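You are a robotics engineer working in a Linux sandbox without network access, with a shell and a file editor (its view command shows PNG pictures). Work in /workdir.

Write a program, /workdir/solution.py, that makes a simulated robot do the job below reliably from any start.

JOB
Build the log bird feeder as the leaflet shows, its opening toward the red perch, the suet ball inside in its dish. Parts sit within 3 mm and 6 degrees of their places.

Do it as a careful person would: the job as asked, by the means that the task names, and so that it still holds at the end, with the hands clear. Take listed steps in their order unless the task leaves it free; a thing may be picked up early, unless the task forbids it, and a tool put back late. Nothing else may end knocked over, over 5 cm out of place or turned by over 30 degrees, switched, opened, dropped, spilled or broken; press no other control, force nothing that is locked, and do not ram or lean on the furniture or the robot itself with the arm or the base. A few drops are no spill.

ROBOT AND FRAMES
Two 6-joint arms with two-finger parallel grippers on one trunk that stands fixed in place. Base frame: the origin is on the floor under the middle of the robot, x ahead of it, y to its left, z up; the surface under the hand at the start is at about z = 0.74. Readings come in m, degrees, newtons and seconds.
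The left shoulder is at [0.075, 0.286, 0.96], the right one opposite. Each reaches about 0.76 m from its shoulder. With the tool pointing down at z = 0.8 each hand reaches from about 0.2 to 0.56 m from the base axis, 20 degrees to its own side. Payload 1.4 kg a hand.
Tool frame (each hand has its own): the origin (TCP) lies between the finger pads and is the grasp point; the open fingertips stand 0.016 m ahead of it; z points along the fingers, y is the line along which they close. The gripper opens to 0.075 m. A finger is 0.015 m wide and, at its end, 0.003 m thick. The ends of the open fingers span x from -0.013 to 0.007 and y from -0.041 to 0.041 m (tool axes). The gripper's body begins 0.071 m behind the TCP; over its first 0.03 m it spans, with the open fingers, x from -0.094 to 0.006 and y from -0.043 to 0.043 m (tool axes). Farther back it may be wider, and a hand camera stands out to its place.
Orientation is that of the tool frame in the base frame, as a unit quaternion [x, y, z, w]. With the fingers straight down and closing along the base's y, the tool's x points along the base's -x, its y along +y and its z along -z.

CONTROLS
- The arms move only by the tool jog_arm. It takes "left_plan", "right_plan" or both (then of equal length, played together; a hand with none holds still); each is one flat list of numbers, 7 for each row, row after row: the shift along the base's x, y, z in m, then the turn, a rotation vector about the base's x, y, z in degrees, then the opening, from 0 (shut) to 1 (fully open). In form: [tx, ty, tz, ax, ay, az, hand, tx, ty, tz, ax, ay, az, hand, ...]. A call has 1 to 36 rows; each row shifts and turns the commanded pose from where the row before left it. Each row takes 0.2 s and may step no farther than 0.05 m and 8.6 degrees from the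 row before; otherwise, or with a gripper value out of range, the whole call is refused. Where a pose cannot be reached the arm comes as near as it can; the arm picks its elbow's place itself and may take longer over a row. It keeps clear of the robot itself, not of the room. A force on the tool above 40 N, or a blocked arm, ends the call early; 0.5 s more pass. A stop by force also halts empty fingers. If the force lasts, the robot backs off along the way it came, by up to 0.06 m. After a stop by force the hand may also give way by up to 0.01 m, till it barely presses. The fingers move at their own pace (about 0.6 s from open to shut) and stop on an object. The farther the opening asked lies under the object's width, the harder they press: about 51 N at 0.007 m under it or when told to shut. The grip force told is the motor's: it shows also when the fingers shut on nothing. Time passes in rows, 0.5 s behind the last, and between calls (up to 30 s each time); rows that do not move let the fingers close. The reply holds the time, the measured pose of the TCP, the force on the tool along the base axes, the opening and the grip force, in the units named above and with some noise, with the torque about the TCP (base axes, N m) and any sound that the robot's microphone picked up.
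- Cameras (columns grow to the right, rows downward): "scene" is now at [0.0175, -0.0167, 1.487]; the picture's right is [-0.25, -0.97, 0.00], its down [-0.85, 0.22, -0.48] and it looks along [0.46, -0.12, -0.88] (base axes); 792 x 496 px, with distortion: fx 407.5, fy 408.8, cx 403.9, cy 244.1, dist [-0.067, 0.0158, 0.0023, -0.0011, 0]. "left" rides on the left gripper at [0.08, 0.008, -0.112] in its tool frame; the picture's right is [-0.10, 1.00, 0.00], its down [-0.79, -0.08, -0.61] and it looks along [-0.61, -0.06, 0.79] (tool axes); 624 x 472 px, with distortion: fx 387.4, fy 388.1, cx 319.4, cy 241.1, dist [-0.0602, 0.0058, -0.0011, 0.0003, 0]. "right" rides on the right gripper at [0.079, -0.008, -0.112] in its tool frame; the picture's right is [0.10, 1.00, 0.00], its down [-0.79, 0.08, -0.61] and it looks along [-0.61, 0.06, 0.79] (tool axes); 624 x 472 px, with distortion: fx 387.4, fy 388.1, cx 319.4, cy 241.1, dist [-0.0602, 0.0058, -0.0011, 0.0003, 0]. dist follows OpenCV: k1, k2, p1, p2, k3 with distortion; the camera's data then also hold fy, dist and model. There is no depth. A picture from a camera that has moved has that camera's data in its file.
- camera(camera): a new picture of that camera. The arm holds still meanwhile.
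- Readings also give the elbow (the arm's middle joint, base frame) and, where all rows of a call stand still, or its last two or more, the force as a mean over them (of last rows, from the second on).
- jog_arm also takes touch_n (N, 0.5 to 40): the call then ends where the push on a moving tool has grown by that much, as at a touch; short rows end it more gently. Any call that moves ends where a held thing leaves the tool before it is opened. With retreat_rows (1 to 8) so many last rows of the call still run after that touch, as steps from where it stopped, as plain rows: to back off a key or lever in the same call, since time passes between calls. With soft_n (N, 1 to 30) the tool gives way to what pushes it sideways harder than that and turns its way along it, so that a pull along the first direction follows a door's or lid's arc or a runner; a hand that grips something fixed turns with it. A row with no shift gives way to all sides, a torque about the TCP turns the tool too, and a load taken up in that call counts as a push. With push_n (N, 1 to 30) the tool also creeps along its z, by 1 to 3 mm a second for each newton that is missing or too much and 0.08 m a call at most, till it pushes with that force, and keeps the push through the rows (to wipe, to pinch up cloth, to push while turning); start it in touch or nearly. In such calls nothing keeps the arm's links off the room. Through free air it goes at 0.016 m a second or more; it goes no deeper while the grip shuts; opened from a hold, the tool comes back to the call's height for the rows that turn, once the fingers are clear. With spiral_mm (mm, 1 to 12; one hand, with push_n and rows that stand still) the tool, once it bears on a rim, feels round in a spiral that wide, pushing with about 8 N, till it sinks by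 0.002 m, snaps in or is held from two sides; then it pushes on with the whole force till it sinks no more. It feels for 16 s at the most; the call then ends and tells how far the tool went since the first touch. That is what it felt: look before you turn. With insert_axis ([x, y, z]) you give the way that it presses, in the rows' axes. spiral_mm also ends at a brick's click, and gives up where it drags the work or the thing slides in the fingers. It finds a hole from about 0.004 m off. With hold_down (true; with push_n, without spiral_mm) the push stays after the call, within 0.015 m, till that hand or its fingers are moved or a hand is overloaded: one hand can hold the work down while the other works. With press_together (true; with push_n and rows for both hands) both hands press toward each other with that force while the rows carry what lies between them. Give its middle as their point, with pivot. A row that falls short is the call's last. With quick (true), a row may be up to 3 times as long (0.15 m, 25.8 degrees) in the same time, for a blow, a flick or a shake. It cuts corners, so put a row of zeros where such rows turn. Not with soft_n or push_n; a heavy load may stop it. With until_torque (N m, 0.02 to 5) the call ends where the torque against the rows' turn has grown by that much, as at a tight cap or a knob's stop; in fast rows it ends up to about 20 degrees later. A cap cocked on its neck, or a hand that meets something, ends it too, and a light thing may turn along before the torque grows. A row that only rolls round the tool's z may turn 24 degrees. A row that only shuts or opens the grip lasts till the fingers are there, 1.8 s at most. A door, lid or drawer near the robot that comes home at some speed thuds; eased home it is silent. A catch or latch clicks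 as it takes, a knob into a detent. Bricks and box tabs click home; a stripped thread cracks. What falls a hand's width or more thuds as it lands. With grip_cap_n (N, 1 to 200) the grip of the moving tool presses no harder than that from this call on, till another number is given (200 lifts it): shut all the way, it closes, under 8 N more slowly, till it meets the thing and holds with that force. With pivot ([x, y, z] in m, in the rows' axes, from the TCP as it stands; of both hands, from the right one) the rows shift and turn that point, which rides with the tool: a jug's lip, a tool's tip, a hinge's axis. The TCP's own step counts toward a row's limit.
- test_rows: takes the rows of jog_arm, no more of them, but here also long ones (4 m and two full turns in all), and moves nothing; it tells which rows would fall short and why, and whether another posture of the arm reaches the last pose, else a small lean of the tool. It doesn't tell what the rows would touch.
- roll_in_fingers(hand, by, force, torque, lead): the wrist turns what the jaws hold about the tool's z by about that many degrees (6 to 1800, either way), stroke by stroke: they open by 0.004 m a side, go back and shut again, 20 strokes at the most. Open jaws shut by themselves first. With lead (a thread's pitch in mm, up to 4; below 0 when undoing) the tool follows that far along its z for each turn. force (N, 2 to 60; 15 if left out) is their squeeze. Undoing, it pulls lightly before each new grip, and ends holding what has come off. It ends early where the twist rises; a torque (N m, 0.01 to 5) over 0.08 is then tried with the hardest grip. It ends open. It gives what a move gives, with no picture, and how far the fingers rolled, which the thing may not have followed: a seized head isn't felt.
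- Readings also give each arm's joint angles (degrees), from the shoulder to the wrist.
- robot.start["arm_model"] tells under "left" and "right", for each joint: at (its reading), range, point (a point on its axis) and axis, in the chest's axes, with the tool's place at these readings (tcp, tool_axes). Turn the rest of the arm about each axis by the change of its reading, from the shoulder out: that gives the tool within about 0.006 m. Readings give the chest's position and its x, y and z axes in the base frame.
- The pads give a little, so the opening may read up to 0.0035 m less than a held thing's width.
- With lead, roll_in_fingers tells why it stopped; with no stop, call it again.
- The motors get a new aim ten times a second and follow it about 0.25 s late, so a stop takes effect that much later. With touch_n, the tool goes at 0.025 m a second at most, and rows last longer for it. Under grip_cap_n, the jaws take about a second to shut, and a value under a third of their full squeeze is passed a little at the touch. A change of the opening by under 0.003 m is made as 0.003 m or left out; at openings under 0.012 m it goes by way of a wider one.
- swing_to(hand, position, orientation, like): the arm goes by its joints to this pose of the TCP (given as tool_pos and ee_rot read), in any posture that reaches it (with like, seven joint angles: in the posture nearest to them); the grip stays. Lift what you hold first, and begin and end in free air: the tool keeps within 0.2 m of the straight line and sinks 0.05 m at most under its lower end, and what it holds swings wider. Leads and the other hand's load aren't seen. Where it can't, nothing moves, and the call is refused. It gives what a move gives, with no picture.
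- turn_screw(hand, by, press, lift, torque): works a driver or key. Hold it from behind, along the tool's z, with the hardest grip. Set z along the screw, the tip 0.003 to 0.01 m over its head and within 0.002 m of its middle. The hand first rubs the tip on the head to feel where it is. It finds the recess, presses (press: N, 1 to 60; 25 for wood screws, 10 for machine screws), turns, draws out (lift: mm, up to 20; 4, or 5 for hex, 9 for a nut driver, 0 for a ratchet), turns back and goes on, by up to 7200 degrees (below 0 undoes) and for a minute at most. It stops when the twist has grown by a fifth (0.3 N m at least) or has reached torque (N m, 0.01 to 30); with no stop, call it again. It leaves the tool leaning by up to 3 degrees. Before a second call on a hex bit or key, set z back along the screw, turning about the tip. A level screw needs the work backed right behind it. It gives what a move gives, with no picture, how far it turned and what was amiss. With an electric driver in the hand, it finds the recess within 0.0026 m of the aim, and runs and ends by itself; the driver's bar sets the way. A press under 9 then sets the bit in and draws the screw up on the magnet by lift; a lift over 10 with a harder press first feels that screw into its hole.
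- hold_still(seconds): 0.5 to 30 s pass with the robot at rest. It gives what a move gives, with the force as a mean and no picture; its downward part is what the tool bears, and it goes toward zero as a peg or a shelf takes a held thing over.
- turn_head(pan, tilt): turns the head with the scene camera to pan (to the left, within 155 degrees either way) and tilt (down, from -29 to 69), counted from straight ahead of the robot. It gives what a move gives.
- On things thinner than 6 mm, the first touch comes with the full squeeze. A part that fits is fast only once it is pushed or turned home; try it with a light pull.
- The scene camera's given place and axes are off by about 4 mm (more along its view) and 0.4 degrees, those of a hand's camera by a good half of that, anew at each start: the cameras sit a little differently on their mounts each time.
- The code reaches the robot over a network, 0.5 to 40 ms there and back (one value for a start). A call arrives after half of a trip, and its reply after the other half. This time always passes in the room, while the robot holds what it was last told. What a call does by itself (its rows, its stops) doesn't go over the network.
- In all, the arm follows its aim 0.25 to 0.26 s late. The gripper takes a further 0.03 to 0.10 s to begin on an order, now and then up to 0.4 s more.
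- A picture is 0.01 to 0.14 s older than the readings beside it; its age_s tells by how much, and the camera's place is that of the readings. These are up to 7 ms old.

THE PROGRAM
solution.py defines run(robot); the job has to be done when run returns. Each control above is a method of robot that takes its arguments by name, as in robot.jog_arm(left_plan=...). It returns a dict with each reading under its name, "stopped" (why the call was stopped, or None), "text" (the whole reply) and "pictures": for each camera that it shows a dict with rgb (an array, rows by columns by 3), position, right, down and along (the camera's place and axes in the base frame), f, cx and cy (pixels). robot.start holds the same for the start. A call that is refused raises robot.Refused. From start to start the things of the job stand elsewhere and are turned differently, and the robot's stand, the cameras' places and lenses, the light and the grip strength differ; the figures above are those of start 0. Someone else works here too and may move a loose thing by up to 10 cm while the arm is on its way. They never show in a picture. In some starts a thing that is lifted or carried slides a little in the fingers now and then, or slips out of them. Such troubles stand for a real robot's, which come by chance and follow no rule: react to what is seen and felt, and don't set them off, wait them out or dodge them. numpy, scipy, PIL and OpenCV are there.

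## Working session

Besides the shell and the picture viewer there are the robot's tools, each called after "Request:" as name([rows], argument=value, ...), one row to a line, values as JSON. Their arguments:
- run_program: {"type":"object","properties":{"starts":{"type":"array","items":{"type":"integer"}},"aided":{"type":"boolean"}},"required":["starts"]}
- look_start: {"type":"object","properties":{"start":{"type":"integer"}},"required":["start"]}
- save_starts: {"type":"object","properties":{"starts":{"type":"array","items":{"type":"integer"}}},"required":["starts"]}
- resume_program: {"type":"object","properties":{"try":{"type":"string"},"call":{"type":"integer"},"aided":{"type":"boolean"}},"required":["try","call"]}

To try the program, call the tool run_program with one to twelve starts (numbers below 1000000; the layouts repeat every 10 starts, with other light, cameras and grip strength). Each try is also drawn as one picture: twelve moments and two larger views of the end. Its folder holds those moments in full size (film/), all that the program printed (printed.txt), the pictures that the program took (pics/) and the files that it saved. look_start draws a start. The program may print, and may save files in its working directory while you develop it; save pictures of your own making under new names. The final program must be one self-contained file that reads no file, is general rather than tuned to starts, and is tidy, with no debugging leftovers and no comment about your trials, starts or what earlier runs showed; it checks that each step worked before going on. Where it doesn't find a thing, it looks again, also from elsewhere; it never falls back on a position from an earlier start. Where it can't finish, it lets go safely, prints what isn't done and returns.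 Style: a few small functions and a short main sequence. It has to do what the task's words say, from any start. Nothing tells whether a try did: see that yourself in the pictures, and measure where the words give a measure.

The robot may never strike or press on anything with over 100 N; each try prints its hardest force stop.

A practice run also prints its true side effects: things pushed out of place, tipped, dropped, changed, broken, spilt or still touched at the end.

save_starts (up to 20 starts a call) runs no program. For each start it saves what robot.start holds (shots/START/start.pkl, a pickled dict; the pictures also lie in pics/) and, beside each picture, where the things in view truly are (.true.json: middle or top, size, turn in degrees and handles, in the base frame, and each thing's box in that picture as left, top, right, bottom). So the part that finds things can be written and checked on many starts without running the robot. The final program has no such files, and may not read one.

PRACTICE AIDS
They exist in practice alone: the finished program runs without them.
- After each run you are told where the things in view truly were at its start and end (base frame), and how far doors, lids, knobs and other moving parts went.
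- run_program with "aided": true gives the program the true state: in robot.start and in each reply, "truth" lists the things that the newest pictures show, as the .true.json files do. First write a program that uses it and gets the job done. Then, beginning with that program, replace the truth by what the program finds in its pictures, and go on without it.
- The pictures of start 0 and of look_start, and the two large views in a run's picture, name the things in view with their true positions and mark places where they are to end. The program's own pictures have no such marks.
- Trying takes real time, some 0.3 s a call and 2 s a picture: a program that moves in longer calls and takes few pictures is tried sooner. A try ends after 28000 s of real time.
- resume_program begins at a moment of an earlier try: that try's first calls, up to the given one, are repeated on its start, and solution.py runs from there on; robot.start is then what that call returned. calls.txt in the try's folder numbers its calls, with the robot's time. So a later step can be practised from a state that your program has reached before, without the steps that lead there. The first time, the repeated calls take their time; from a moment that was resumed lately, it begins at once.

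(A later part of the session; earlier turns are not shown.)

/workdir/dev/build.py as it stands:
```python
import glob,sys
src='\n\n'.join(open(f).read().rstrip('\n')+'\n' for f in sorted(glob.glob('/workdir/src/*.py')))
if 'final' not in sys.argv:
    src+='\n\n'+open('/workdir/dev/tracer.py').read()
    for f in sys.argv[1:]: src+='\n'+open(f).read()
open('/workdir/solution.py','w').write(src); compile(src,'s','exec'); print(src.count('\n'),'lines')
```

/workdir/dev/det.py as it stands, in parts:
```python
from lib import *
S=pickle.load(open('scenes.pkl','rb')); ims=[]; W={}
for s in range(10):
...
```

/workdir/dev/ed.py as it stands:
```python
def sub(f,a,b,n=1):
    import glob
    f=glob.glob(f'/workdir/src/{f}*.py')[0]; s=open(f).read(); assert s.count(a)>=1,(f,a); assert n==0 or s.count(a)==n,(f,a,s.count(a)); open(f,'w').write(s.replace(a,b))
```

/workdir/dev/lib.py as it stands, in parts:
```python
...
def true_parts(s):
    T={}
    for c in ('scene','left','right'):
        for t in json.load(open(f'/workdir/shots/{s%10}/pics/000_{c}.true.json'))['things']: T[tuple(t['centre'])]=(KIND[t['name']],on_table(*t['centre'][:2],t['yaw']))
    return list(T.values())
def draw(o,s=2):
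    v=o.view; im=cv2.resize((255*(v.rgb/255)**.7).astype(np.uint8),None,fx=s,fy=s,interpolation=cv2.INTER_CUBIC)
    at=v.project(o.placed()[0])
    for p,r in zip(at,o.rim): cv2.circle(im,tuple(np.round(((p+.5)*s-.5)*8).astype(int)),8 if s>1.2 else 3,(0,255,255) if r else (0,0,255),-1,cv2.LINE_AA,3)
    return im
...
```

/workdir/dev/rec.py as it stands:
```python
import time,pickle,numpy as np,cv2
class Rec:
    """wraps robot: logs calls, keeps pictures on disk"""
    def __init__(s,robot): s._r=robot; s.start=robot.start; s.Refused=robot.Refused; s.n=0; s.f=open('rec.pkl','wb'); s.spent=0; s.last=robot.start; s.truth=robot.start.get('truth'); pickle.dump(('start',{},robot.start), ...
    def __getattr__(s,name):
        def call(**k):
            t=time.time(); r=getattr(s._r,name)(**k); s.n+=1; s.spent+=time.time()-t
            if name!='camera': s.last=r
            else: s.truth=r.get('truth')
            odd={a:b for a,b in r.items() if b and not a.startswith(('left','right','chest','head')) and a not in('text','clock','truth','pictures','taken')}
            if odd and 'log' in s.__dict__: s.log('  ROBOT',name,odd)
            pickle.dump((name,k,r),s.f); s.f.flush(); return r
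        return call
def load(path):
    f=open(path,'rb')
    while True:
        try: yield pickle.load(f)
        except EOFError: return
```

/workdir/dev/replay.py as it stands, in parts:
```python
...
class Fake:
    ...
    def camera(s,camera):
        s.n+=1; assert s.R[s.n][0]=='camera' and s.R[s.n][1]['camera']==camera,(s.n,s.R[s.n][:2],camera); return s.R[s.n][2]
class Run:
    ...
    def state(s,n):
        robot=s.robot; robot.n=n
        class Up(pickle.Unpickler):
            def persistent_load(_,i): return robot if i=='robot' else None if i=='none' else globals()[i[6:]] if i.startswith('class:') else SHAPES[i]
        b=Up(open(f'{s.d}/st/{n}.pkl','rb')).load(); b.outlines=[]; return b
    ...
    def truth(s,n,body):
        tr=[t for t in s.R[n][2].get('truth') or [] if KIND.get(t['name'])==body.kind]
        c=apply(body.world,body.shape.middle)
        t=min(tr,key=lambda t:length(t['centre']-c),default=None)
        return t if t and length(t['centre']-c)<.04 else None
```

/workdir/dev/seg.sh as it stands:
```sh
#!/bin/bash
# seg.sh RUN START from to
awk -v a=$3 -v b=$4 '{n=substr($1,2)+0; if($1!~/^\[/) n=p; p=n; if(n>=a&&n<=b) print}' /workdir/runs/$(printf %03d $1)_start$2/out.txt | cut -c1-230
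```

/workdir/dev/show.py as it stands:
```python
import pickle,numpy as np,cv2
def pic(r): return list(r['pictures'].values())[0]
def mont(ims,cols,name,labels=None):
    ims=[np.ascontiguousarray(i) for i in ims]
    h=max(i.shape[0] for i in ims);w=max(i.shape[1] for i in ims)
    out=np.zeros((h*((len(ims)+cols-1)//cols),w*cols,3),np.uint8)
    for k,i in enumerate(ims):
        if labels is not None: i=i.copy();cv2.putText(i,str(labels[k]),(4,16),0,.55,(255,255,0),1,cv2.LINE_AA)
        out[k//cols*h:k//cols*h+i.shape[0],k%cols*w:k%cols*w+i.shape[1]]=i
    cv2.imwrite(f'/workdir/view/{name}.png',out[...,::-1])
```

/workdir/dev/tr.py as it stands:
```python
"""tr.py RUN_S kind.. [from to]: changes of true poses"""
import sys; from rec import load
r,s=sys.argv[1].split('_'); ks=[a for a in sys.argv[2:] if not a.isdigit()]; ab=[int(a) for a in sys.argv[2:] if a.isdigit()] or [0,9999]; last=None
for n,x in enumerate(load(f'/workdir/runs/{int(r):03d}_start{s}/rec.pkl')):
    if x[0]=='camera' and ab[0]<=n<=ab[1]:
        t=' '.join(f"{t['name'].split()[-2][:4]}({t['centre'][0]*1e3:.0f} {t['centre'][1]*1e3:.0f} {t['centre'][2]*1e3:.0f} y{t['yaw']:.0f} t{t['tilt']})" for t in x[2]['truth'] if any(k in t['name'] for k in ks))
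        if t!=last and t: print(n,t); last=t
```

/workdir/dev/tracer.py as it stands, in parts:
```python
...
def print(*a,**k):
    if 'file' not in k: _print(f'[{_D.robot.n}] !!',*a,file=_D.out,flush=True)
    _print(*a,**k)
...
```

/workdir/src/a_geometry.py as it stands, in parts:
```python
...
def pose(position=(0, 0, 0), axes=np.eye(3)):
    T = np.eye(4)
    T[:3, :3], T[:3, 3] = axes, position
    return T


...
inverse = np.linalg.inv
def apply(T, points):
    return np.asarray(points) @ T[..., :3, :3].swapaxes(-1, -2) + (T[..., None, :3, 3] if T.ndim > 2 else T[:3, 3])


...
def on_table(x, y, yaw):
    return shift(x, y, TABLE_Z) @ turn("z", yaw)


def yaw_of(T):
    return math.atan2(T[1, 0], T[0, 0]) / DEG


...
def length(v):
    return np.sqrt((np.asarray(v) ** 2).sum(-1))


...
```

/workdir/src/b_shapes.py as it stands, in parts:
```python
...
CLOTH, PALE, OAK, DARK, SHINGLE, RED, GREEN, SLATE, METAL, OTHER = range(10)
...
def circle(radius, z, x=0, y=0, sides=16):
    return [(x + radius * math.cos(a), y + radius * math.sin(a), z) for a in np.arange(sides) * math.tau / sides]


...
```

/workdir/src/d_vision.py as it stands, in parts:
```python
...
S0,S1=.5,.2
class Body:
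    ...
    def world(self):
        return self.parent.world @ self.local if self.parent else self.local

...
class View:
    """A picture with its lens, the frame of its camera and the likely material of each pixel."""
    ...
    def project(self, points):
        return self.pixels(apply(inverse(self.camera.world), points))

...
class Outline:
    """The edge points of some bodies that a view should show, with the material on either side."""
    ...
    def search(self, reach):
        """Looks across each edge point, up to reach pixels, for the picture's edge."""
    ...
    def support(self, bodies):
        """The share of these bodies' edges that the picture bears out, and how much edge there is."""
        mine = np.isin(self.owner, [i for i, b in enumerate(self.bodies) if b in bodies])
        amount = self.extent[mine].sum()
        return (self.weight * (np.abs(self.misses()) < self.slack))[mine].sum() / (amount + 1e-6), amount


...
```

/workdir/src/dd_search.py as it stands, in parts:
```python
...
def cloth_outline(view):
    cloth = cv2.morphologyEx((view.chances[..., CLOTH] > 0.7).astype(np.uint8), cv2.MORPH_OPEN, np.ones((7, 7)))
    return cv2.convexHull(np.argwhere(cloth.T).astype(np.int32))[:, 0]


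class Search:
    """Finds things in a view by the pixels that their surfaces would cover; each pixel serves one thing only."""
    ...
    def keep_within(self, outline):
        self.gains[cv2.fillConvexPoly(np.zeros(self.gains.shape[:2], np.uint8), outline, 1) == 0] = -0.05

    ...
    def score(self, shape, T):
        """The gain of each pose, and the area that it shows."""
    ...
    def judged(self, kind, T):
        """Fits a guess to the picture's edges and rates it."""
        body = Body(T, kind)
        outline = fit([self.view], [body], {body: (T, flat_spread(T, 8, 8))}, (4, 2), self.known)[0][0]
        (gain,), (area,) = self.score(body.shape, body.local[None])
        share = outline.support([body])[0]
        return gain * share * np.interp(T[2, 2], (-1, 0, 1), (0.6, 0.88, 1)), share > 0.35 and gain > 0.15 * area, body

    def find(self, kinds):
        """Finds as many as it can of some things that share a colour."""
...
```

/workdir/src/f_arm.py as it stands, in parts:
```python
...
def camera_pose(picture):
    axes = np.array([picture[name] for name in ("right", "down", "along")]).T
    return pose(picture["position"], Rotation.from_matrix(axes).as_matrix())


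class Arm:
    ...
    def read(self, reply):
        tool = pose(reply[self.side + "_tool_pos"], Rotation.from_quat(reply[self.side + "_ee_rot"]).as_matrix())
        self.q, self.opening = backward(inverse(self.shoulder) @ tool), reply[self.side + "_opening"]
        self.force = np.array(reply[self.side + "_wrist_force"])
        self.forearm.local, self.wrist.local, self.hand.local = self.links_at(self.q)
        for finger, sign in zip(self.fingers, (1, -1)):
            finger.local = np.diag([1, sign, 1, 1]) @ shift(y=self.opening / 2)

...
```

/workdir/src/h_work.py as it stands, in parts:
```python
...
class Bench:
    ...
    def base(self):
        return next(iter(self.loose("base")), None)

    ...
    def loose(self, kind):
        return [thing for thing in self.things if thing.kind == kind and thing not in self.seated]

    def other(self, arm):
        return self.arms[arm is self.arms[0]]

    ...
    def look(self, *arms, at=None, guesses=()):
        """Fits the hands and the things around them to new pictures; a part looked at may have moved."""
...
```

View /workdir/view/a.png

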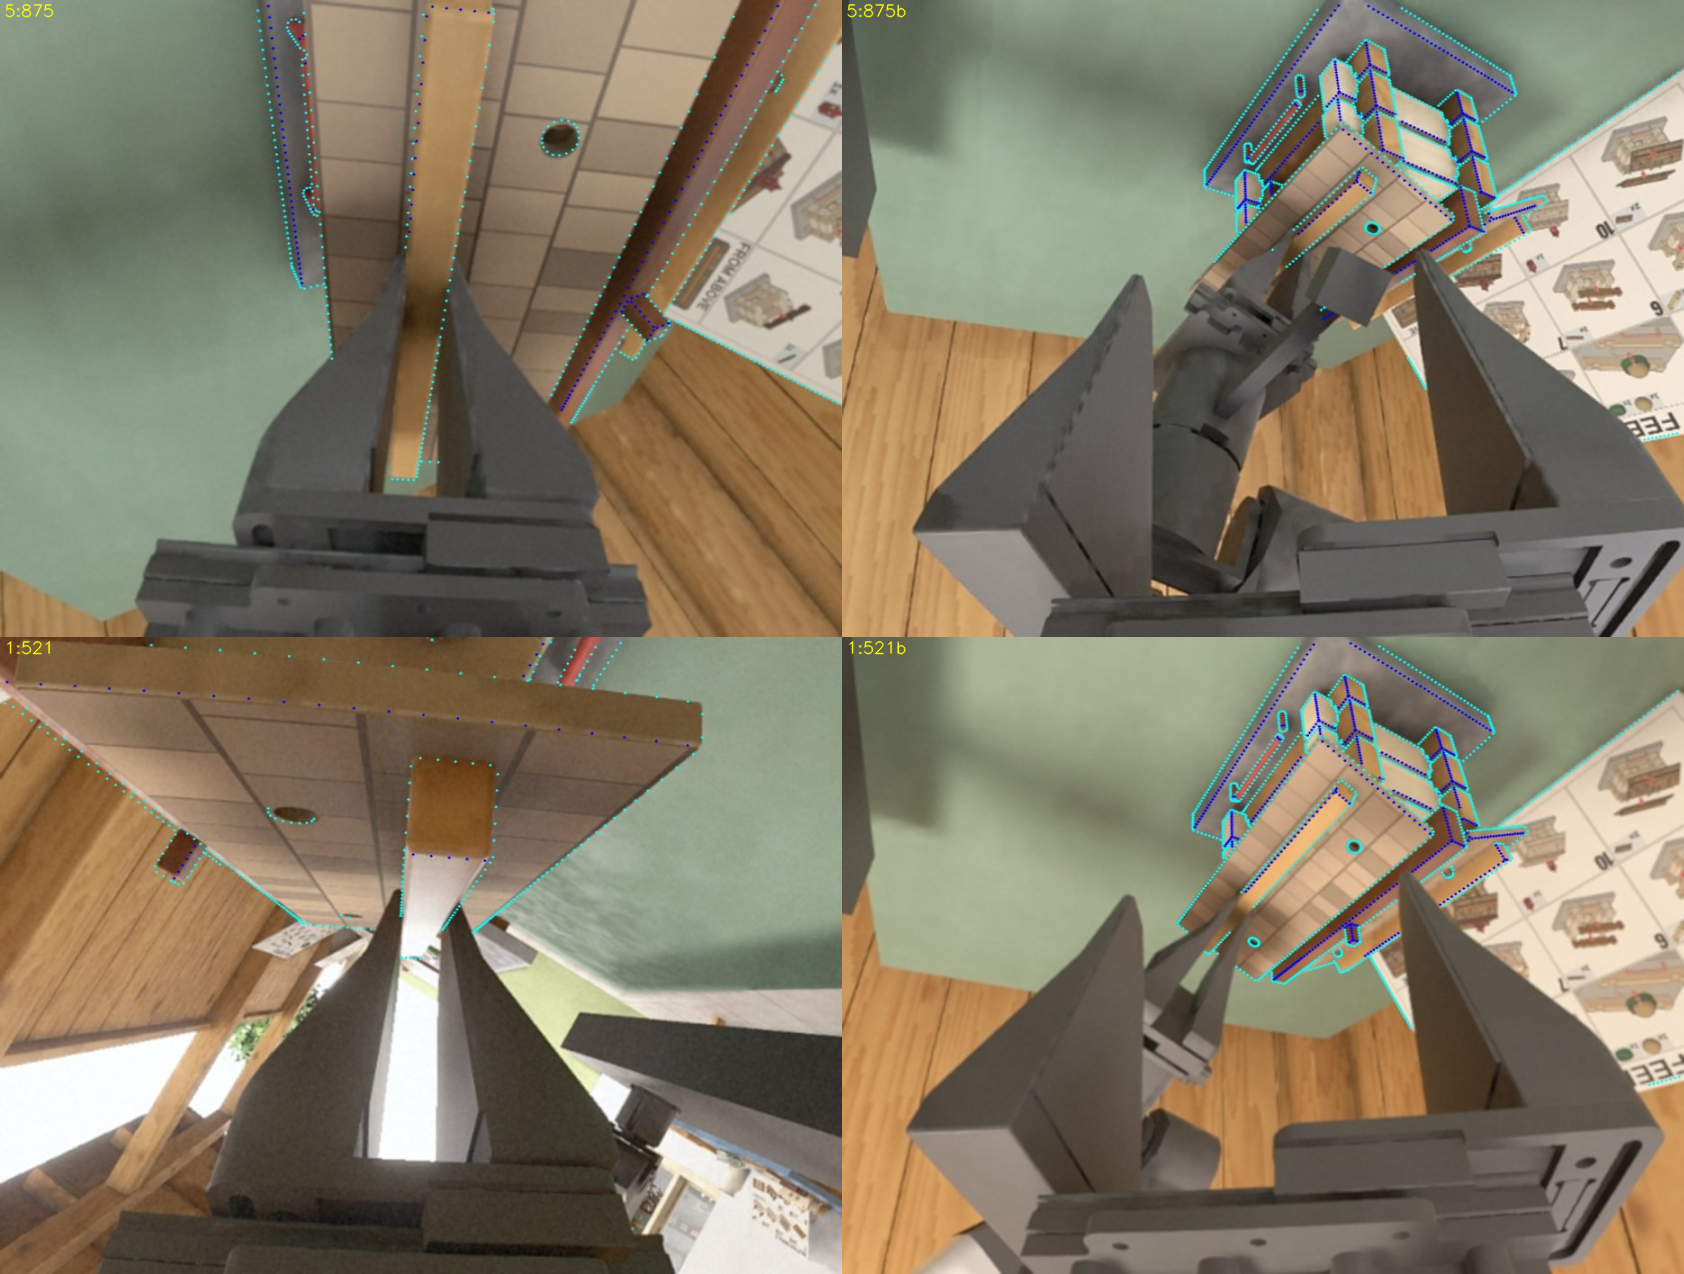

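```bash
cd /workdir/dev; export OMP_NUM_THREADS=1 OPENBLAS_NUM_THREADS=1; cat > e.py <<'EOF'
from ed import sub
sub('d_v','(S0 ** 2 + S1 ** 2 * o.fellows * o.extent)','(POINT_NOISE ** 2 + EDGE_NOISE ** 2 * o.fellows * o.extent)')
sub('d_v','S0,S1=.5,.2\nclass Body:','''# In pixels: the error of one edge point, and the error that all points of an edge share.
POINT_NOISE, EDGE_NOISE = 0.35, 0.3


class Body:''')
EOF
python e.py; cat > sg.sh <<'EOF'
#!/bin/bash
/workdir/dev/seg.sh $@ | sed 's/ d([^)]*)//g; s/ look//; s/ [0-9]*s\]/]/; s/ [0-9.]*$//' | cut -c1-170
EOF
chmod +x sg.sh; ./sg.sh 16 7 44 75; python tr.py 16_7 dish 44 75 | tr '\n' ' '; ./sg.sh 16 1 28 66;  python tr.py 16_1 dish 28 66| tr '\n' ' '
```

```text
[44]   shut 52.9 10.2 F(-6 -3 1)
[46]   r sup.53 part.48/76 pinch(0.1 0.2 0.9 0.1 1.3 -0.1) err(0.6 -0.3 -2.6 -0.1 -1.1 0.1) T(-2 1 -1) F(5 2 -2)
[46] SEAT dish right (493 -198 792) tilt40 lean0 q(15 29 121 -12 -10 -13)
[50]   rl sup.54/.62 part.29/80,.42/19 pinch(0.8 0.2 -1.8 0.1 0.2 -0.1) err(1.8 -0.6 42.5 -1.5 -0.3 0.8) T(-0 3 -1) F(-0 0 2)
[53]   rl sup.51/.62 part.45/52,.23/16 pinch(-0.2 0.2 0.7 0.1 2.1 -0.1) err(-1.2 0.6 9.3 2.3 0.5 -0.2) T(0 3 -2) F(-0 1 1)
[56]   rl sup.48/.62 part.39/44,.11/9 pinch(-1.0 0.2 0.7 0.2 8.5 -0.2) err(-2.0 0.3 0.9 5.7 2.1 -0.3) T(1 3 -1) F(-1 0 3)
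[60]   rl sup.36/.59 part.38/44,.09/10 pinch(-1.3 0.2 0.8 0.1 8.9 -0.1) err(1.7 2.1 5.5 0.6 0.2 0.0) T(1 3 -1) F(0 0 2)
[63]   rl sup.38/.59 part.40/44,.20/11 pinch(-0.2 0.2 1.3 0.2 6.3 -0.2) err(0.2 -1.5 10.3 -2.7 -0.5 0.1) T(2 3 -2) F(-0 0 2)
[66]   rl sup.46/.59 part.34/45,.19/11 pinch(-0.4 0.2 1.1 0.0 5.4 -0.0) err(1.5 -0.6 8.4 -0.9 -0.7 0.3) T(2 3 -2) F(-1 -0 1)
[69]   rl sup.46/.59 part.36/44,.17/11 pinch(-0.5 0.2 1.3 0.0 5.9 -0.0) err(-2.1 0.4 9.0 0.2 0.4 -0.4) T(2 3 -2) F(-0 0 1)
[72]   rl sup.46/.61 part.33/45,.24/11 pinch(-0.6 0.2 0.8 0.0 6.2 -0.0) err(-0.2 0.5 10.1 0.4 0.1 0.0) T(1 3 -1) F(-0 0 4)
[75]   rl sup.40/.61 part.36/45,.00/5 pinch(1.8 0.2 1.5 0.2 5.8 -0.1) err(0.2 -0.4 -1.4 -0.7 -0.2 0.0) T(1 3 -3) F(-1 1 3)
46 feed(659 -34 794 y109 t0) 49 feed(503 -199 817 y98 t0) 52 feed(500 -201 785 y97 t2) 53 feed(501 -201 785 y97 t1) 55 feed(501 -202 776 y98 t6) 59 feed(499 -198 780 y98 t2) 60 feed(499 -198 781 y98 t2) 62 feed(501 -201 786 y98 t1) 65 feed(501 -199 784 y99 t3) 68 feed(499 -202 785 y98 t4) 71 feed(500 -201 785 y98 t4) 74 feed(501 -200 776 y99 t6) [28]   r sup.53 part.55/73 pinch(-4.4 0.1 -0.6 -0.0 -0.4 0.0) err(4.2 -0.1 -1.4 0.0 -0.0 -0.0) T(6 7 -1) F(-0 -1 -3)
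[28] SEAT dish right (499 -192 787) tilt44 lean-0 q(19 33 119 -10 -22 -26)
[32]   rl sup.53/.62 part.45/72,.45/19 pinch(-3.2 0.1 -3.0 -0.0 0.9 0.0) err(-0.2 -2.1 40.8 -0.4 0.6 0.8) T(3 7 -0) F(-0 -0 1)
[35]   rl sup.42/.59 part.46/47,.22/13 pinch(-5.2 0.1 -0.4 -0.0 1.0 0.0) err(4.0 -4.1 6.2 -0.2 0.1 -0.3) T(5 6 -1) F(-0 0 1)
[38]   rl sup.45/.60 part.47/47,.29/14 pinch(-4.6 0.1 -1.3 -0.0 1.1 0.0) err(-1.8 0.1 10.0 -0.2 0.2 0.2) T(5 6 -0) F(0 0 2)
[41]   rl sup.43/.59 part.47/47,.14/14 pinch(-5.0 0.1 -0.6 -0.0 1.0 0.0) err(0.8 1.1 8.3 -0.0 -0.2 -0.1) T(6 6 -1) F(-0 0 1)
[44]   rl sup.44/.58 part.50/46,.12/11 pinch(-5.3 0.1 -0.3 -0.0 1.1 0.0) err(1.5 0.7 2.2 1.1 -0.6 -0.1) T(6 5 0) F(0 0 2)
[48]   rl sup.46/.60 part.47/47,.11/14 pinch(-5.2 0.1 -0.5 -0.0 1.0 0.0) err(1.5 -2.2 9.3 -0.2 0.3 -0.4) T(6 6 -1) F(1 0 2)
[51]   rl sup.44/.60 part.49/47,.19/14 pinch(-4.9 0.1 -0.9 -0.0 1.1 0.0) err(-0.9 -0.2 9.3 -0.3 0.0 0.1) T(4 6 -1) F(-0 1 2)
[54]   REFIT dish (2.0 0.0 -5.3 0.0 5.0 -0.0)
[54]   rl sup.45/.60 part.62/48,.18/10 pinch(-2.1 0.1 -6.3 0.1 10.3 -0.1) err(-7.8 -1.1 4.5 -2.0 8.0 0.3) T(-2 8 2) F(-2 0 4)
[58]   rl sup.37/.57 part.37/48,.17/7 pinch(-2.6 0.1 -5.7 0.1 10.2 -0.1) err(-2.2 0.0 6.4 -0.5 0.5 0.0) T(-1 8 1) F(-2 1 2)
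[61]   rl sup.45/.56 part.00/0,.39/5 pinch(-3.7 0.1 -6.3 0.0 10.5 -0.0) err(-2.8 -0.8 1.8 0.0 0.4 0.1) T(-0 7 3) F(1 -0 2)
[63]   CHECK
[65]   REFIT dish (1.5 2.1 -0.6 0.7 -0.3 0.5)
[65]   rl sup.45/.60 part.41/62,.46/22 err(2.2 4.5 -0.1 1.2 -0.2 0.5) T(3 8 -0) F(0 -0 -3)
28 feed(659 -33 795 y-78 t1) 31 feed(502 -202 815 y-97 t0) 34 feed(502 -205 781 y-98 t1) 35 feed(503 -205 781 y-98 t1) 37 feed(500 -198 784 y-98 t1) 40 feed(502 -199 783 y-98 t1) 43 feed(502 -199 776 y-98 t1) 47 feed(501 -202 784 y-99 t1) 50 feed(500 -199 784 y-98 t1) 51 feed(501 -199 784 y-98 t1) 53 feed(502 -199 776 y-96 t7) 57 feed(506 -200 779 y-97 t1) 60 feed(504 -200 773 y-97 t2) 64 feed(507 -199 772 y-93 t0) 
```

```bash
cd /workdir/dev; export OMP_NUM_THREADS=1 OPENBLAS_NUM_THREADS=1; cat > t.py <<'EOF'
from replay import *
ims=[]
for name,n,m in (('16_7',48,2),('16_1',30,2),('16_4',63,2)):
    r=Run(name); b=r.state(n); a=b.holder; p=a.held; b.look(a,b.other(a)); t=r.truth(n+1,p)
    c=apply(b.base.world@inverse(on_table(*r.base,-90)),t['centre']); p.parent=None; p.local=pose(c-[0,0,.01])
    for o in b.outlines:
        v=o.view; u=v.project(c); k=int(.042*388/length(c-v.camera.world[:3,3])); s=300/k
        im=draw(Outline(v,[p],b.limbs),s); x,y=(u*s).astype(int); ims.append(im[max(0,y-230):y+230,x-300:x+300])
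mont(ims[::2]+ims[1::2],3,'a')
EOF
python t.py
```

```text
(no output)
```

View /workdir/view/a.png

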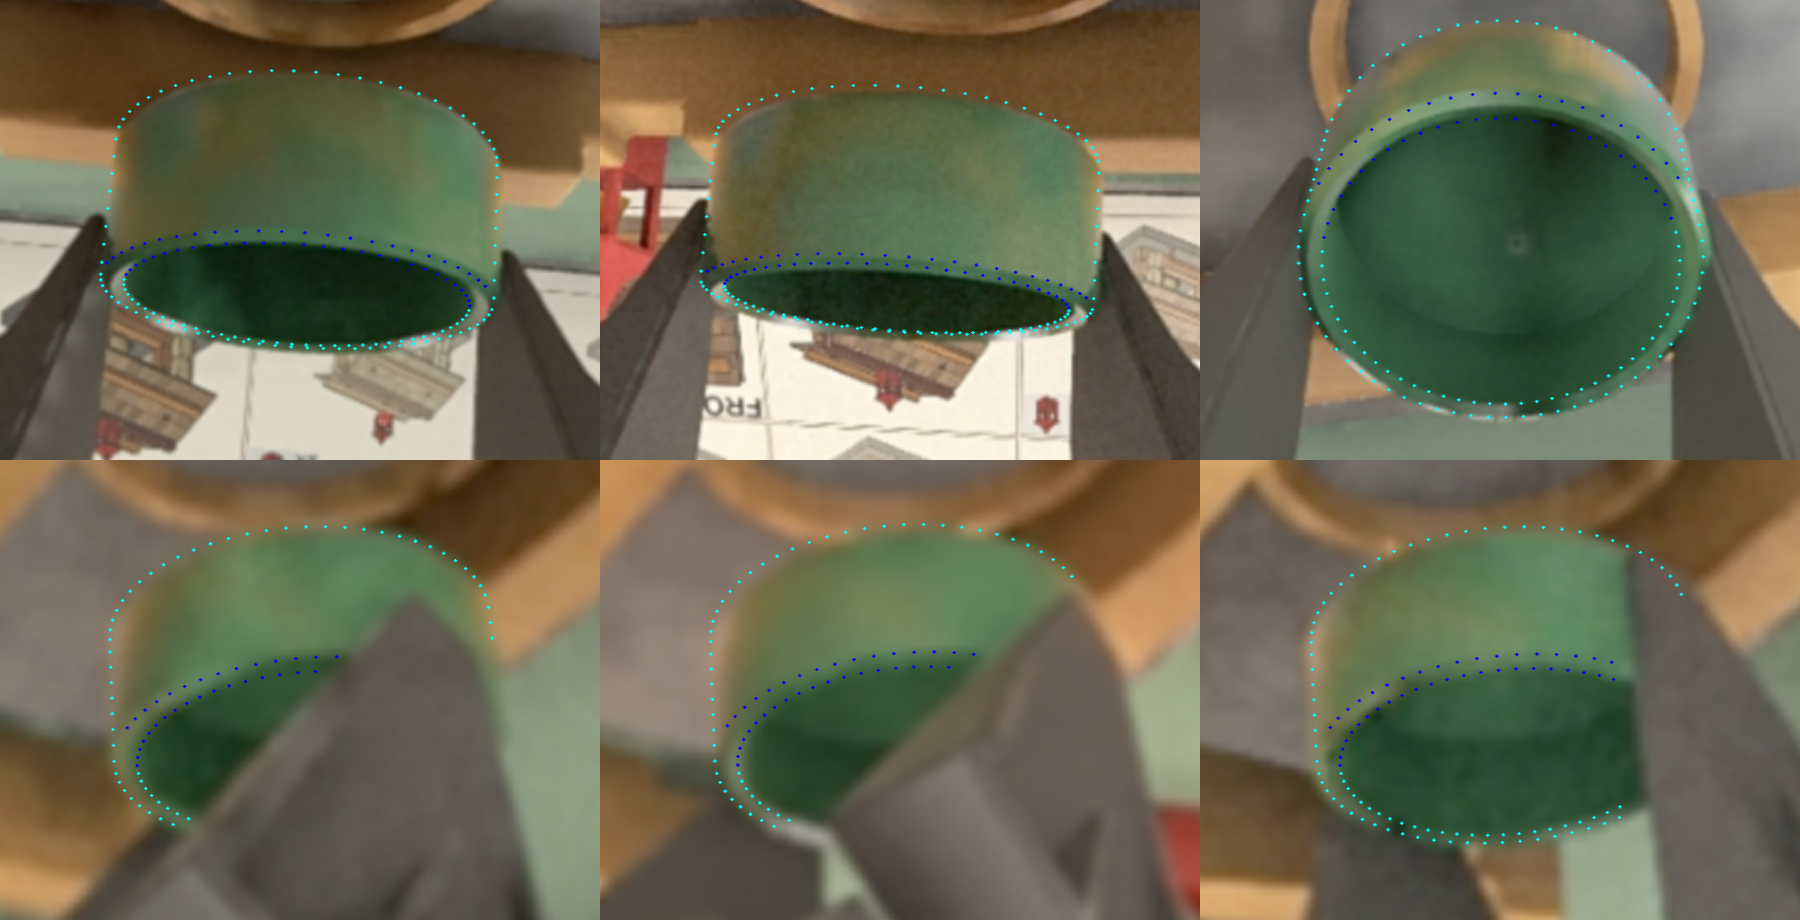

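```bash
cd /workdir/dev; export OMP_NUM_THREADS=1 OPENBLAS_NUM_THREADS=1; R="16_1 16_4 16_5 16_7"; for r0 in 25.5 26.3; do for ri in 24 24.6; do (X="SHAPES['dish']=Shape([(GREEN,circle($r0,0,sides=32)+circle($ri,20,sides=32),0)])" python bias.py $R dish | tail -1 | sed "s/^/$r0 $ri /") & done; wait; done;  for ri in 24 24.5; do X="SHAPES['dish']=Shape([(GREEN,circle(25.8,0,sides=32)+circle(25.8,19,sides=32)+circle($ri,20,sides=32),0)])" python bias.py $R dish | tail -1 & done; wait
```

```text
25.5 24 dish     n8 mean [-0.24  0.02  0.89] rms [0.7  0.69 1.63]
25.5 24.6 dish     n8 mean [-0.25  0.93  0.37] rms [0.51 1.32 1.18]
26.3 24.6 dish     n8 mean [-0.27  0.86  0.8 ] rms [0.45 1.63 1.62]
26.3 24 dish     n8 mean [-0.22  0.3   1.04] rms [0.47 0.77 1.67]
dish     n8 mean [-0.12  1.33  0.7 ] rms [0.37 1.91 1.07]
dish     n8 mean [-0.13  1.6   0.55] rms [0.37 2.3  1.05]
```

```bash
cd /workdir/dev; cat > e.py <<'EOF'
from ed import sub
sub('b_','''[(GREEN, circle(radius, 0, sides=32) + circle(radius, top, sides=32), 0) for radius, top in ((26.6, 19.8), (23.5, 20.1))],''','''[(GREEN, circle(26.2, 0, sides=32) + circle(24, 20, sides=32), 0)],''')
sub('g_','''"dish": [("y", 54,''','''"dish": [("y", 53,''')
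EOF
python e.py; OMP_NUM_THREADS=1 python det.py 2>&1 | tail -12 | cut -c1-200; python build.py
```

```text
4 19 5.1 [10.16  1.79] [1.45 0.51]  leaflet:0.49 0.710,-0.153,-86 base:0.67 0.515,-0.199,-90 ball:0.59 0.655,-0.522,159
4 19 5.0 [10.05 -1.61] [1.9  0.46]  leaflet:0.49 0.709,-0.156,-86 base:0.67 0.515,-0.202,-90 ball:0.73 0.655,-0.526,73
5 19 4.6 [ 6.03 -2.39] [2.6  1.61]  leaflet:0.55 0.724,-0.276,-89 base:0.63 0.511,-0.253,-90 ball:0.86 0.662,-0.180,126 turret:0.71/7/13/1
5 19 4.3 [ 7.48 -4.41] [2.22 1.92]  leaflet:0.48 0.726,-0.276,-89 base:0.62 0.512,-0.255,-90 ball:0.85 0.663,-0.182,128 turret:0.69/10/13/1
6 19 4.9 [1.89 6.05] [0.62 1.68]  leaflet:0.62 0.717,-0.277,-89 base:0.64 0.506,-0.244,-90 ball:0.53 0.506,-0.398,167 turret:0.67/8/3/1
6 19 4.4 [4.07 4.44] [82.37 23.5 ]  leaflet:0.47 0.719,-0.278,-89 base:0.61 0.509,-0.246,-90 gable:0.74/202/-87/1 cross:0.73/279/20/1 ball:0.52 0.509,-0.403,-173 turret:0.68/7/3/1
7 19 4.5 [-3.46  1.94] [2.95 3.58]  leaflet:0.52 0.711,-0.198,-89 base:0.56 0.502,-0.197,-90 ball:0.76 0.687,-0.501,-12 turret:0.71/5/4/1
7 19 4.4 [-3.42 -0.42] [2.71 3.35]  leaflet:0.52 0.711,-0.201,-89 base:0.55 0.502,-0.200,-90 ball:0.88 0.688,-0.505,138 turret:0.70/4/4/1
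8 19 4.5 [-4.79  5.39] [1.45 0.78]  leaflet:0.46 0.710,-0.146,-90 base:0.58 0.500,-0.146,-90 roof:0.47/6/0/1 ball:0.70 0.642,-0.110,146
8 19 4.4 [-1.41  6.08] [1.47 0.64]  leaflet:0.47 0.714,-0.146,-90 base:0.58 0.503,-0.145,-90 ball:0.69 0.647,-0.109,140 turret:0.79/6/4/1
9 19 4.5 [ 8.04 -0.44] [2.71 3.41]  leaflet:0.38 0.727,-0.148,-90 base:0.64 0.513,-0.151,-90 ball:0.83 0.651,-0.186,132
9 19 4.7 [ 5.53 -1.73] [2.43 2.67]  leaflet:0.39 0.724,-0.150,-90 base:0.67 0.510,-0.152,-90 ball:0.78 0.649,-0.187,116
1669 lines
```

```bash
cd /workdir/dev; export OMP_NUM_THREADS=1 OPENBLAS_NUM_THREADS=1; cat det.py | head -30; cat > t.py <<'EOF'
from lib import *
import lib
S=pickle.load(open('scenes.pkl','rb'))
J=Search.judged
def j(s,kind,T):
    r=J(s,kind,T); b=r[2]; o=Outline(s.view,[b],s.known); o.search(2)
    if T[2,2]>.9 and kind!='ball': L.append((kind,b.local[:2,3],r[0]*1e3,s.score(b.shape,b.local[None])[0][0]*1e3,o.support([b])))
    return r
Search.judged=j
for s in range(10):
  for p in S[s]:
    v=View(p,Body(camera_pose(p))); se=Search(v,[]); se.find(['leaflet']); se.keep_within(cloth_outline(v)); se.find(['base']); se.find(['roof']*2); L=[]
    F=se.find(['gable']*6+['cross']*6+['ball']); t=''
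    for f in F:
        if f.kind=='ball': continue
        m={k:max([l for l in L if l[0]==k and length(l[1]-f.local[:2,3])<.02],key=lambda l:l[2],default=(0,0,0,0,(0,0))) for k in('gable','cross')}
        g,c=m['gable'],m['cross']; t+=f' {f.kind[0]}{g[2]/(c[2]+1e-9):.2f}({g[3]/(c[3]+1e-9):.2f},{g[4][0]/(c[4][0]+1e-9):.2f})'
    print(s,t)
EOF
python t.py
```

```text
from lib import *
S=pickle.load(open('scenes.pkl','rb')); ims=[]; W={}
for s in range(10):
  for k in (0,1):
    t=time.time(); p=S[s][k] if s!=2 else pickle.load(open(f'/workdir/shots/{2+10*k}/start.pkl','rb'))['pictures']['scene']; v=View(p,Body(cam_pose(p))); se=Search(v,[]); B=[]
    for group in (['leaflet'],['base'],['roof']*2,['ridge'],['long']*3+['stub']*2,['gable']*2+['cross']*4+['ball'],['turret'],['dish']):
        B+=se.find(group)
        if group==['leaflet']: se.keep_within(cloth_outline(v))
    t1=time.time()
    pr={b:(b.local,flat_spread(b.local,3,3)) for b in B}
    o,D=fit([v],B,pr,(2,)); tp=true_parts(s); txt=''; E=[]
    for b in B:
        c=[(offset(b.local,T),T) for k,T in tp if k==b.kind]; sp=o[0].support([b])[0]
        if c:
            e,T=min(c,key=lambda e:length(e[0][:3])); e=e*U; m={'turret':90,'roof':360,'dish':.01}.get(b.kind,180); y=(e[5]+m/2)%m-m/2; E.append((b.local-T)[:2,3]*1e3)
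            if length(e[:3])>20 or abs(y)>3 or sp<.5 or b.local[2,2]<.9: txt+=f' {b.kind}:{sp:.2f}/{length(e[:3]):.0f}/{y:.0f}/{b.local[2,2]:.0f}'
        else: txt+=f' {b.kind}:{sp:.2f} {b.local[0,3]:.3f},{b.local[1,3]:.3f},{yaw_of(b.local):.0f}'
    print(s,len(B),f'{t1-t:.1f}',np.median(E,0),np.std(E,0),txt); W[s]=[(b.kind,b.local) for b in B]
pickle.dump(W,open('layouts.pkl','wb'))Traceback (most recent call last):
  File "/workdir/dev/t.py", line 12, in <module>
    v=View(p,Body(camera_pose(p))); se=Search(v,[]); se.find(['leaflet']); se.keep_within(cloth_outline(v)); se.find(['base']); se.find(['roof']*2); L=[]
                                                     ~~~~~~~^^^^^^^^^^^^^
  File "/workdir/src/dd_search.py", line 82, in find
    _, sure, body = max((self.judged(kind, T) for _, kind, T in guesses), key=itemgetter(0))
                    ~~~^^^^^^^^^^^^^^^^^^^^^^^^^^^^^^^^^^^^^^^^^^^^^^^^^^^^^^^^^^^^^^^^^^^^^
  File "/workdir/src/dd_search.py", line 82, in <genexpr>
    _, sure, body = max((self.judged(kind, T) for _, kind, T in guesses), key=itemgetter(0))
                         ~~~~~~~~~~~^^^^^^^^^
  File "/workdir/dev/t.py", line 7, in j
    if T[2,2]>.9 and kind!='ball': L.append((kind,b.local[:2,3],r[0]*1e3,s.score(b.shape,b.local[None])[0][0]*1e3,o.support([b])))
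                                   ^
NameError: name 'L' is not defined
```

```bash
cd /workdir/dev; export OMP_NUM_THREADS=1 OPENBLAS_NUM_THREADS=1; sed -i 's/^J=Search.judged/L=[]; J=Search.judged/; s/  for p in S\[s\]:/  for p in S[s][:2] if s!=2 else []:/' t.py; python t.py
```

```text
0  g1.99(1.21,1.63) g2.00(1.36,1.49) c0.00(0.00,0.00) c0.46(0.99,0.46) c0.46(0.97,0.49) c0.45(0.93,0.50)
0  g2.16(1.26,1.72) g2.00(1.19,1.68) c0.00(0.00,0.00) c0.61(0.99,0.62) c0.74(0.98,0.75) c0.49(0.96,0.53)
1  g2.49(1.32,1.90) c0.58(1.08,0.55) c0.44(0.93,0.48) c0.77(0.98,0.79) c0.82(1.03,0.80) g1.65(1.16,1.48)
1  g2.47(1.27,1.94) c0.52(0.99,0.53) c0.46(0.96,0.47) c0.77(0.97,0.79) c0.71(0.96,0.75) g1.87(1.16,1.65)
3  c0.58(0.98,0.59) c0.61(1.04,0.57) c0.57(1.00,0.58) g1.78(1.20,1.47) c0.76(0.97,0.80) g2.36(1.30,1.79)
3  c0.56(1.01,0.56) c0.59(1.01,0.58) c0.55(0.99,0.56) c0.64(1.01,0.62) g2.14(1.26,1.69) g2.71(1.27,2.12)
4  g2.15(1.24,1.69) c0.59(1.02,0.57) c0.65(1.02,0.63) c0.72(1.00,0.72) g1.64(1.26,1.29) c0.64(1.00,0.65)
4  g2.22(1.28,1.76) c0.00(0.00,0.00) c0.00(0.00,0.00) c0.57(0.97,0.57) g1.82(1.20,1.53) c0.59(0.98,0.60)
5  g2.18(1.25,1.77) g2.16(1.32,1.64) c0.64(0.93,0.70) c0.62(0.93,0.66) c0.82(1.03,0.80) c0.78(0.98,0.80)
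5  g2.16(1.23,1.73) g2.23(1.29,1.73) c0.00(0.00,0.00) c0.50(1.00,0.52) c0.00(0.00,0.00) c0.55(0.81,0.66)
6  g2.00(1.24,1.63) c0.00(0.00,0.00) c0.60(1.05,0.57) c0.82(1.02,0.81) c0.76(0.86,0.88) g1.45(1.24,1.16)
6  g1.99(1.20,1.67) c0.00(0.00,0.00) g2112480077.99(2851594213.42,740130786.91) c0.93(1.07,0.87) c0.81(1.01,0.80) g1.27(1.16,1.09)
7  g2.04(1.29,1.58) c0.59(1.00,0.59) g2131738324.71(2909251183.08,731286441.03) c0.58(1.02,0.56) c0.85(1.05,0.81) c0.83(1.04,0.80)
7  g2.20(1.29,1.68) g2521231241.03(3324257422.65,764889344.98) c0.60(1.07,0.57) c0.53(0.95,0.57) c0.88(1.07,0.83) c0.86(1.08,0.79)
8  g2.12(1.27,1.67) c0.60(1.03,0.59) g1.76(1.21,1.46) c0.84(1.01,0.83) c0.76(1.07,0.72) c0.73(1.01,0.72)
8  g2.01(1.21,1.66) c0.50(0.97,0.53) g1.97(1.27,1.54) c0.65(1.00,0.65) c0.60(0.95,0.63) c0.81(1.07,0.75)
9  c0.57(1.07,0.55) c0.60(0.99,0.60) c0.77(1.10,0.68) c0.74(1.00,0.75) g1.07(1.07,1.00) g1.20(1.02,1.21)
9  c0.57(1.05,0.55) c0.56(1.13,0.50) c0.77(1.17,0.67) c0.79(0.96,0.82) g1.09(1.06,1.06) g1.52(1.20,1.27)
```

```bash
cd /workdir/dev; export OMP_NUM_THREADS=1 OPENBLAS_NUM_THREADS=1; cat > e.py <<'EOF'
from ed import sub
sub('dd_','''        for step, count in ((0.25''','''        origin, leash = tries[0, :, :2].mean(0), 9 if near is None else 0.025
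        for step, count in ((0.25''')
sub('dd_','''            order = np.argsort(-gain.max(0))[:count]''','''            gain *= length(tries[..., :2] - origin) < leash
            order = np.argsort(-gain.max(0))[:count]''')
EOF
python e.py; (python t.py | sed 's/([^)]*)//g' | tail -8 > /tmp/a) & cat > t2.py <<'EOF'
from replay import *
TW={"cross": "gable", "gable": "cross", "long": "ridge", "ridge": "long"}
for name in ('16_1','16_4','16_5','16_7'):
    r=Run(name); L=open(r.d+'/out.txt').read().split('\n'); txt=''
    for i,l in enumerate(L):
        if ' PICK ' in l and l.split()[3] in TW:
            n=int(next(x for x in L[i:] if ' look ' in x)[1:].split()[0])-1; b=r.state(n); a=b.arms[l.split()[4]=='right']
            p=min(b.loose(l.split()[3]),key=lambda t:length((t.world-a.hand.world)[:2,3])); b.look(a,at=p)
            se=Search(b.outlines[0].view,[t for t in b.things if t is not p]+b.limbs)
            o,t=(se.judged(k,p.local) for k in (p.kind,TW[p.kind])); txt+=f' {p.kind[0]}{t[0]/o[0]:.2f}{"+-"[not o[1]]}{"+-"[not t[1]]}'
    print(name,txt)
EOF
time python t2.py; wait; cat /tmp/a
```

```text
16_1  c0.39++ c0.49++ l-0.05+- c0.38++ c0.47++ c0.49++ l0.00+- l-0.07+- g0.47+- g0.21+- g0.35++ r-0.30+-
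16_4  g0.70++ c0.39++ c0.39++ l-0.07+- c0.40++ c0.29++ c0.41+- l-0.07+- l0.01+- g0.49++ g0.48++ g0.28++ r-0.06+- r-0.29+-
16_5  c0.51++ c0.34+- l-0.03+- c0.39++ c0.47++ l-0.03+- l-0.04+- g0.11+- g0.57++ g0.26-- r-0.20+-
16_7  c0.95++ c0.40++ l-0.15+- c0.35++ c0.39++ l-0.08+- l-0.02+- g0.53+- g0.39+- g0.48++ r-0.31+-
6  g2.00 c0.00 c0.60 c0.82 c0.76 g1.44
6  g1.99 c0.00 g2112480077.99 c0.93 c0.81 g1.33
7  g2.04 c0.59 g2131738324.71 c0.58 c0.85 c0.83
7  g2.20 g2521231241.03 c0.60 c0.53 c0.88 c0.86
8  g2.12 c0.60 g1.76 c0.84 c0.76 c0.70
8  g2.01 c0.50 g1.97 c0.65 c0.60 c0.81
9  c0.57 c0.60 c0.77 c0.74 g1.07 g1.20
9  c0.57 c0.56 c0.77 c0.79 g1.09 g1.54
real	0m42.708s
user	0m40.575s
sys	0m1.642s
```

```bash
cd /workdir/dev; export OMP_NUM_THREADS=1 OPENBLAS_NUM_THREADS=1; cat > t3.py <<'EOF'
from lib import *
S=pickle.load(open('scenes.pkl','rb')); p=S[6][1]
J=Search.judged
def j(s,kind,T):
    r=J(s,kind,T); b=r[2]
    if kind in('cross','gable') and T[2,2]>.9: print(kind,T[:2,3]*1e3,b.local[:2,3]*1e3,round(yaw_of(T)),round(r[0]*1e3,2))
    return r
Search.judged=j
v=View(p,Body(camera_pose(p))); se=Search(v,[]); se.find(['leaflet']); se.keep_within(cloth_outline(v)); se.find(['base']); se.find(['roof']*2)
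F=se.find(['gable']*3+['cross']*4+['ball']); print([(k,T[:2,3],round(yaw_of(T))) for k,T in true_parts(6) if k in('cross','gable')])
im=draw(Outline(v,F),5); mont([im[600:1500,900:2100]],1,'a')
EOF
python t3.py | sed -n '8,20p;$p'
```

```text
gable [266.3  -22.93] [265.29 -19.92] 1 1.54
cross [267.93 -19.13] [259.75 -19.6 ] 178 1.92
gable [265.76 -22.83] [265.3  -19.92] 1 1.54
gable [264.5  -19.95] [265.28 -19.91] 178 1.78
gable [ 405.6  -102.97] [ 408.39 -103.26] 175 2.11
gable [266.44 -22.5 ] [265.31 -19.92] 1 1.54
cross [266.85 -20.29] [259.75 -19.6 ] 178 1.92
gable [265.94 -22.5 ] [265.28 -19.92] 1 1.54
gable [267.14 -20.76] [265.31 -19.91] 178 1.78
gable [269.77 -22.43] [265.36 -19.92] 0 1.54
gable [267.16 -21.35] [265.33 -19.91] 2 1.55
cross [265.37 -19.65] [259.75 -19.6 ] 178 1.92
cross [431.5  -54.64] [433.29 -55.66] 173 2.53
[('cross', array([ 0.4 , -0.11]), 176), ('cross', array([ 0.43, -0.06]), -7), ('cross', array([ 0.26, -0.02]), -2), ('cross', array([0.46, 0.01]), -159), ('gable', array([ 0.59, -0.01]), -91), ('gable', array([0.75, 0.01]), 1)]
```

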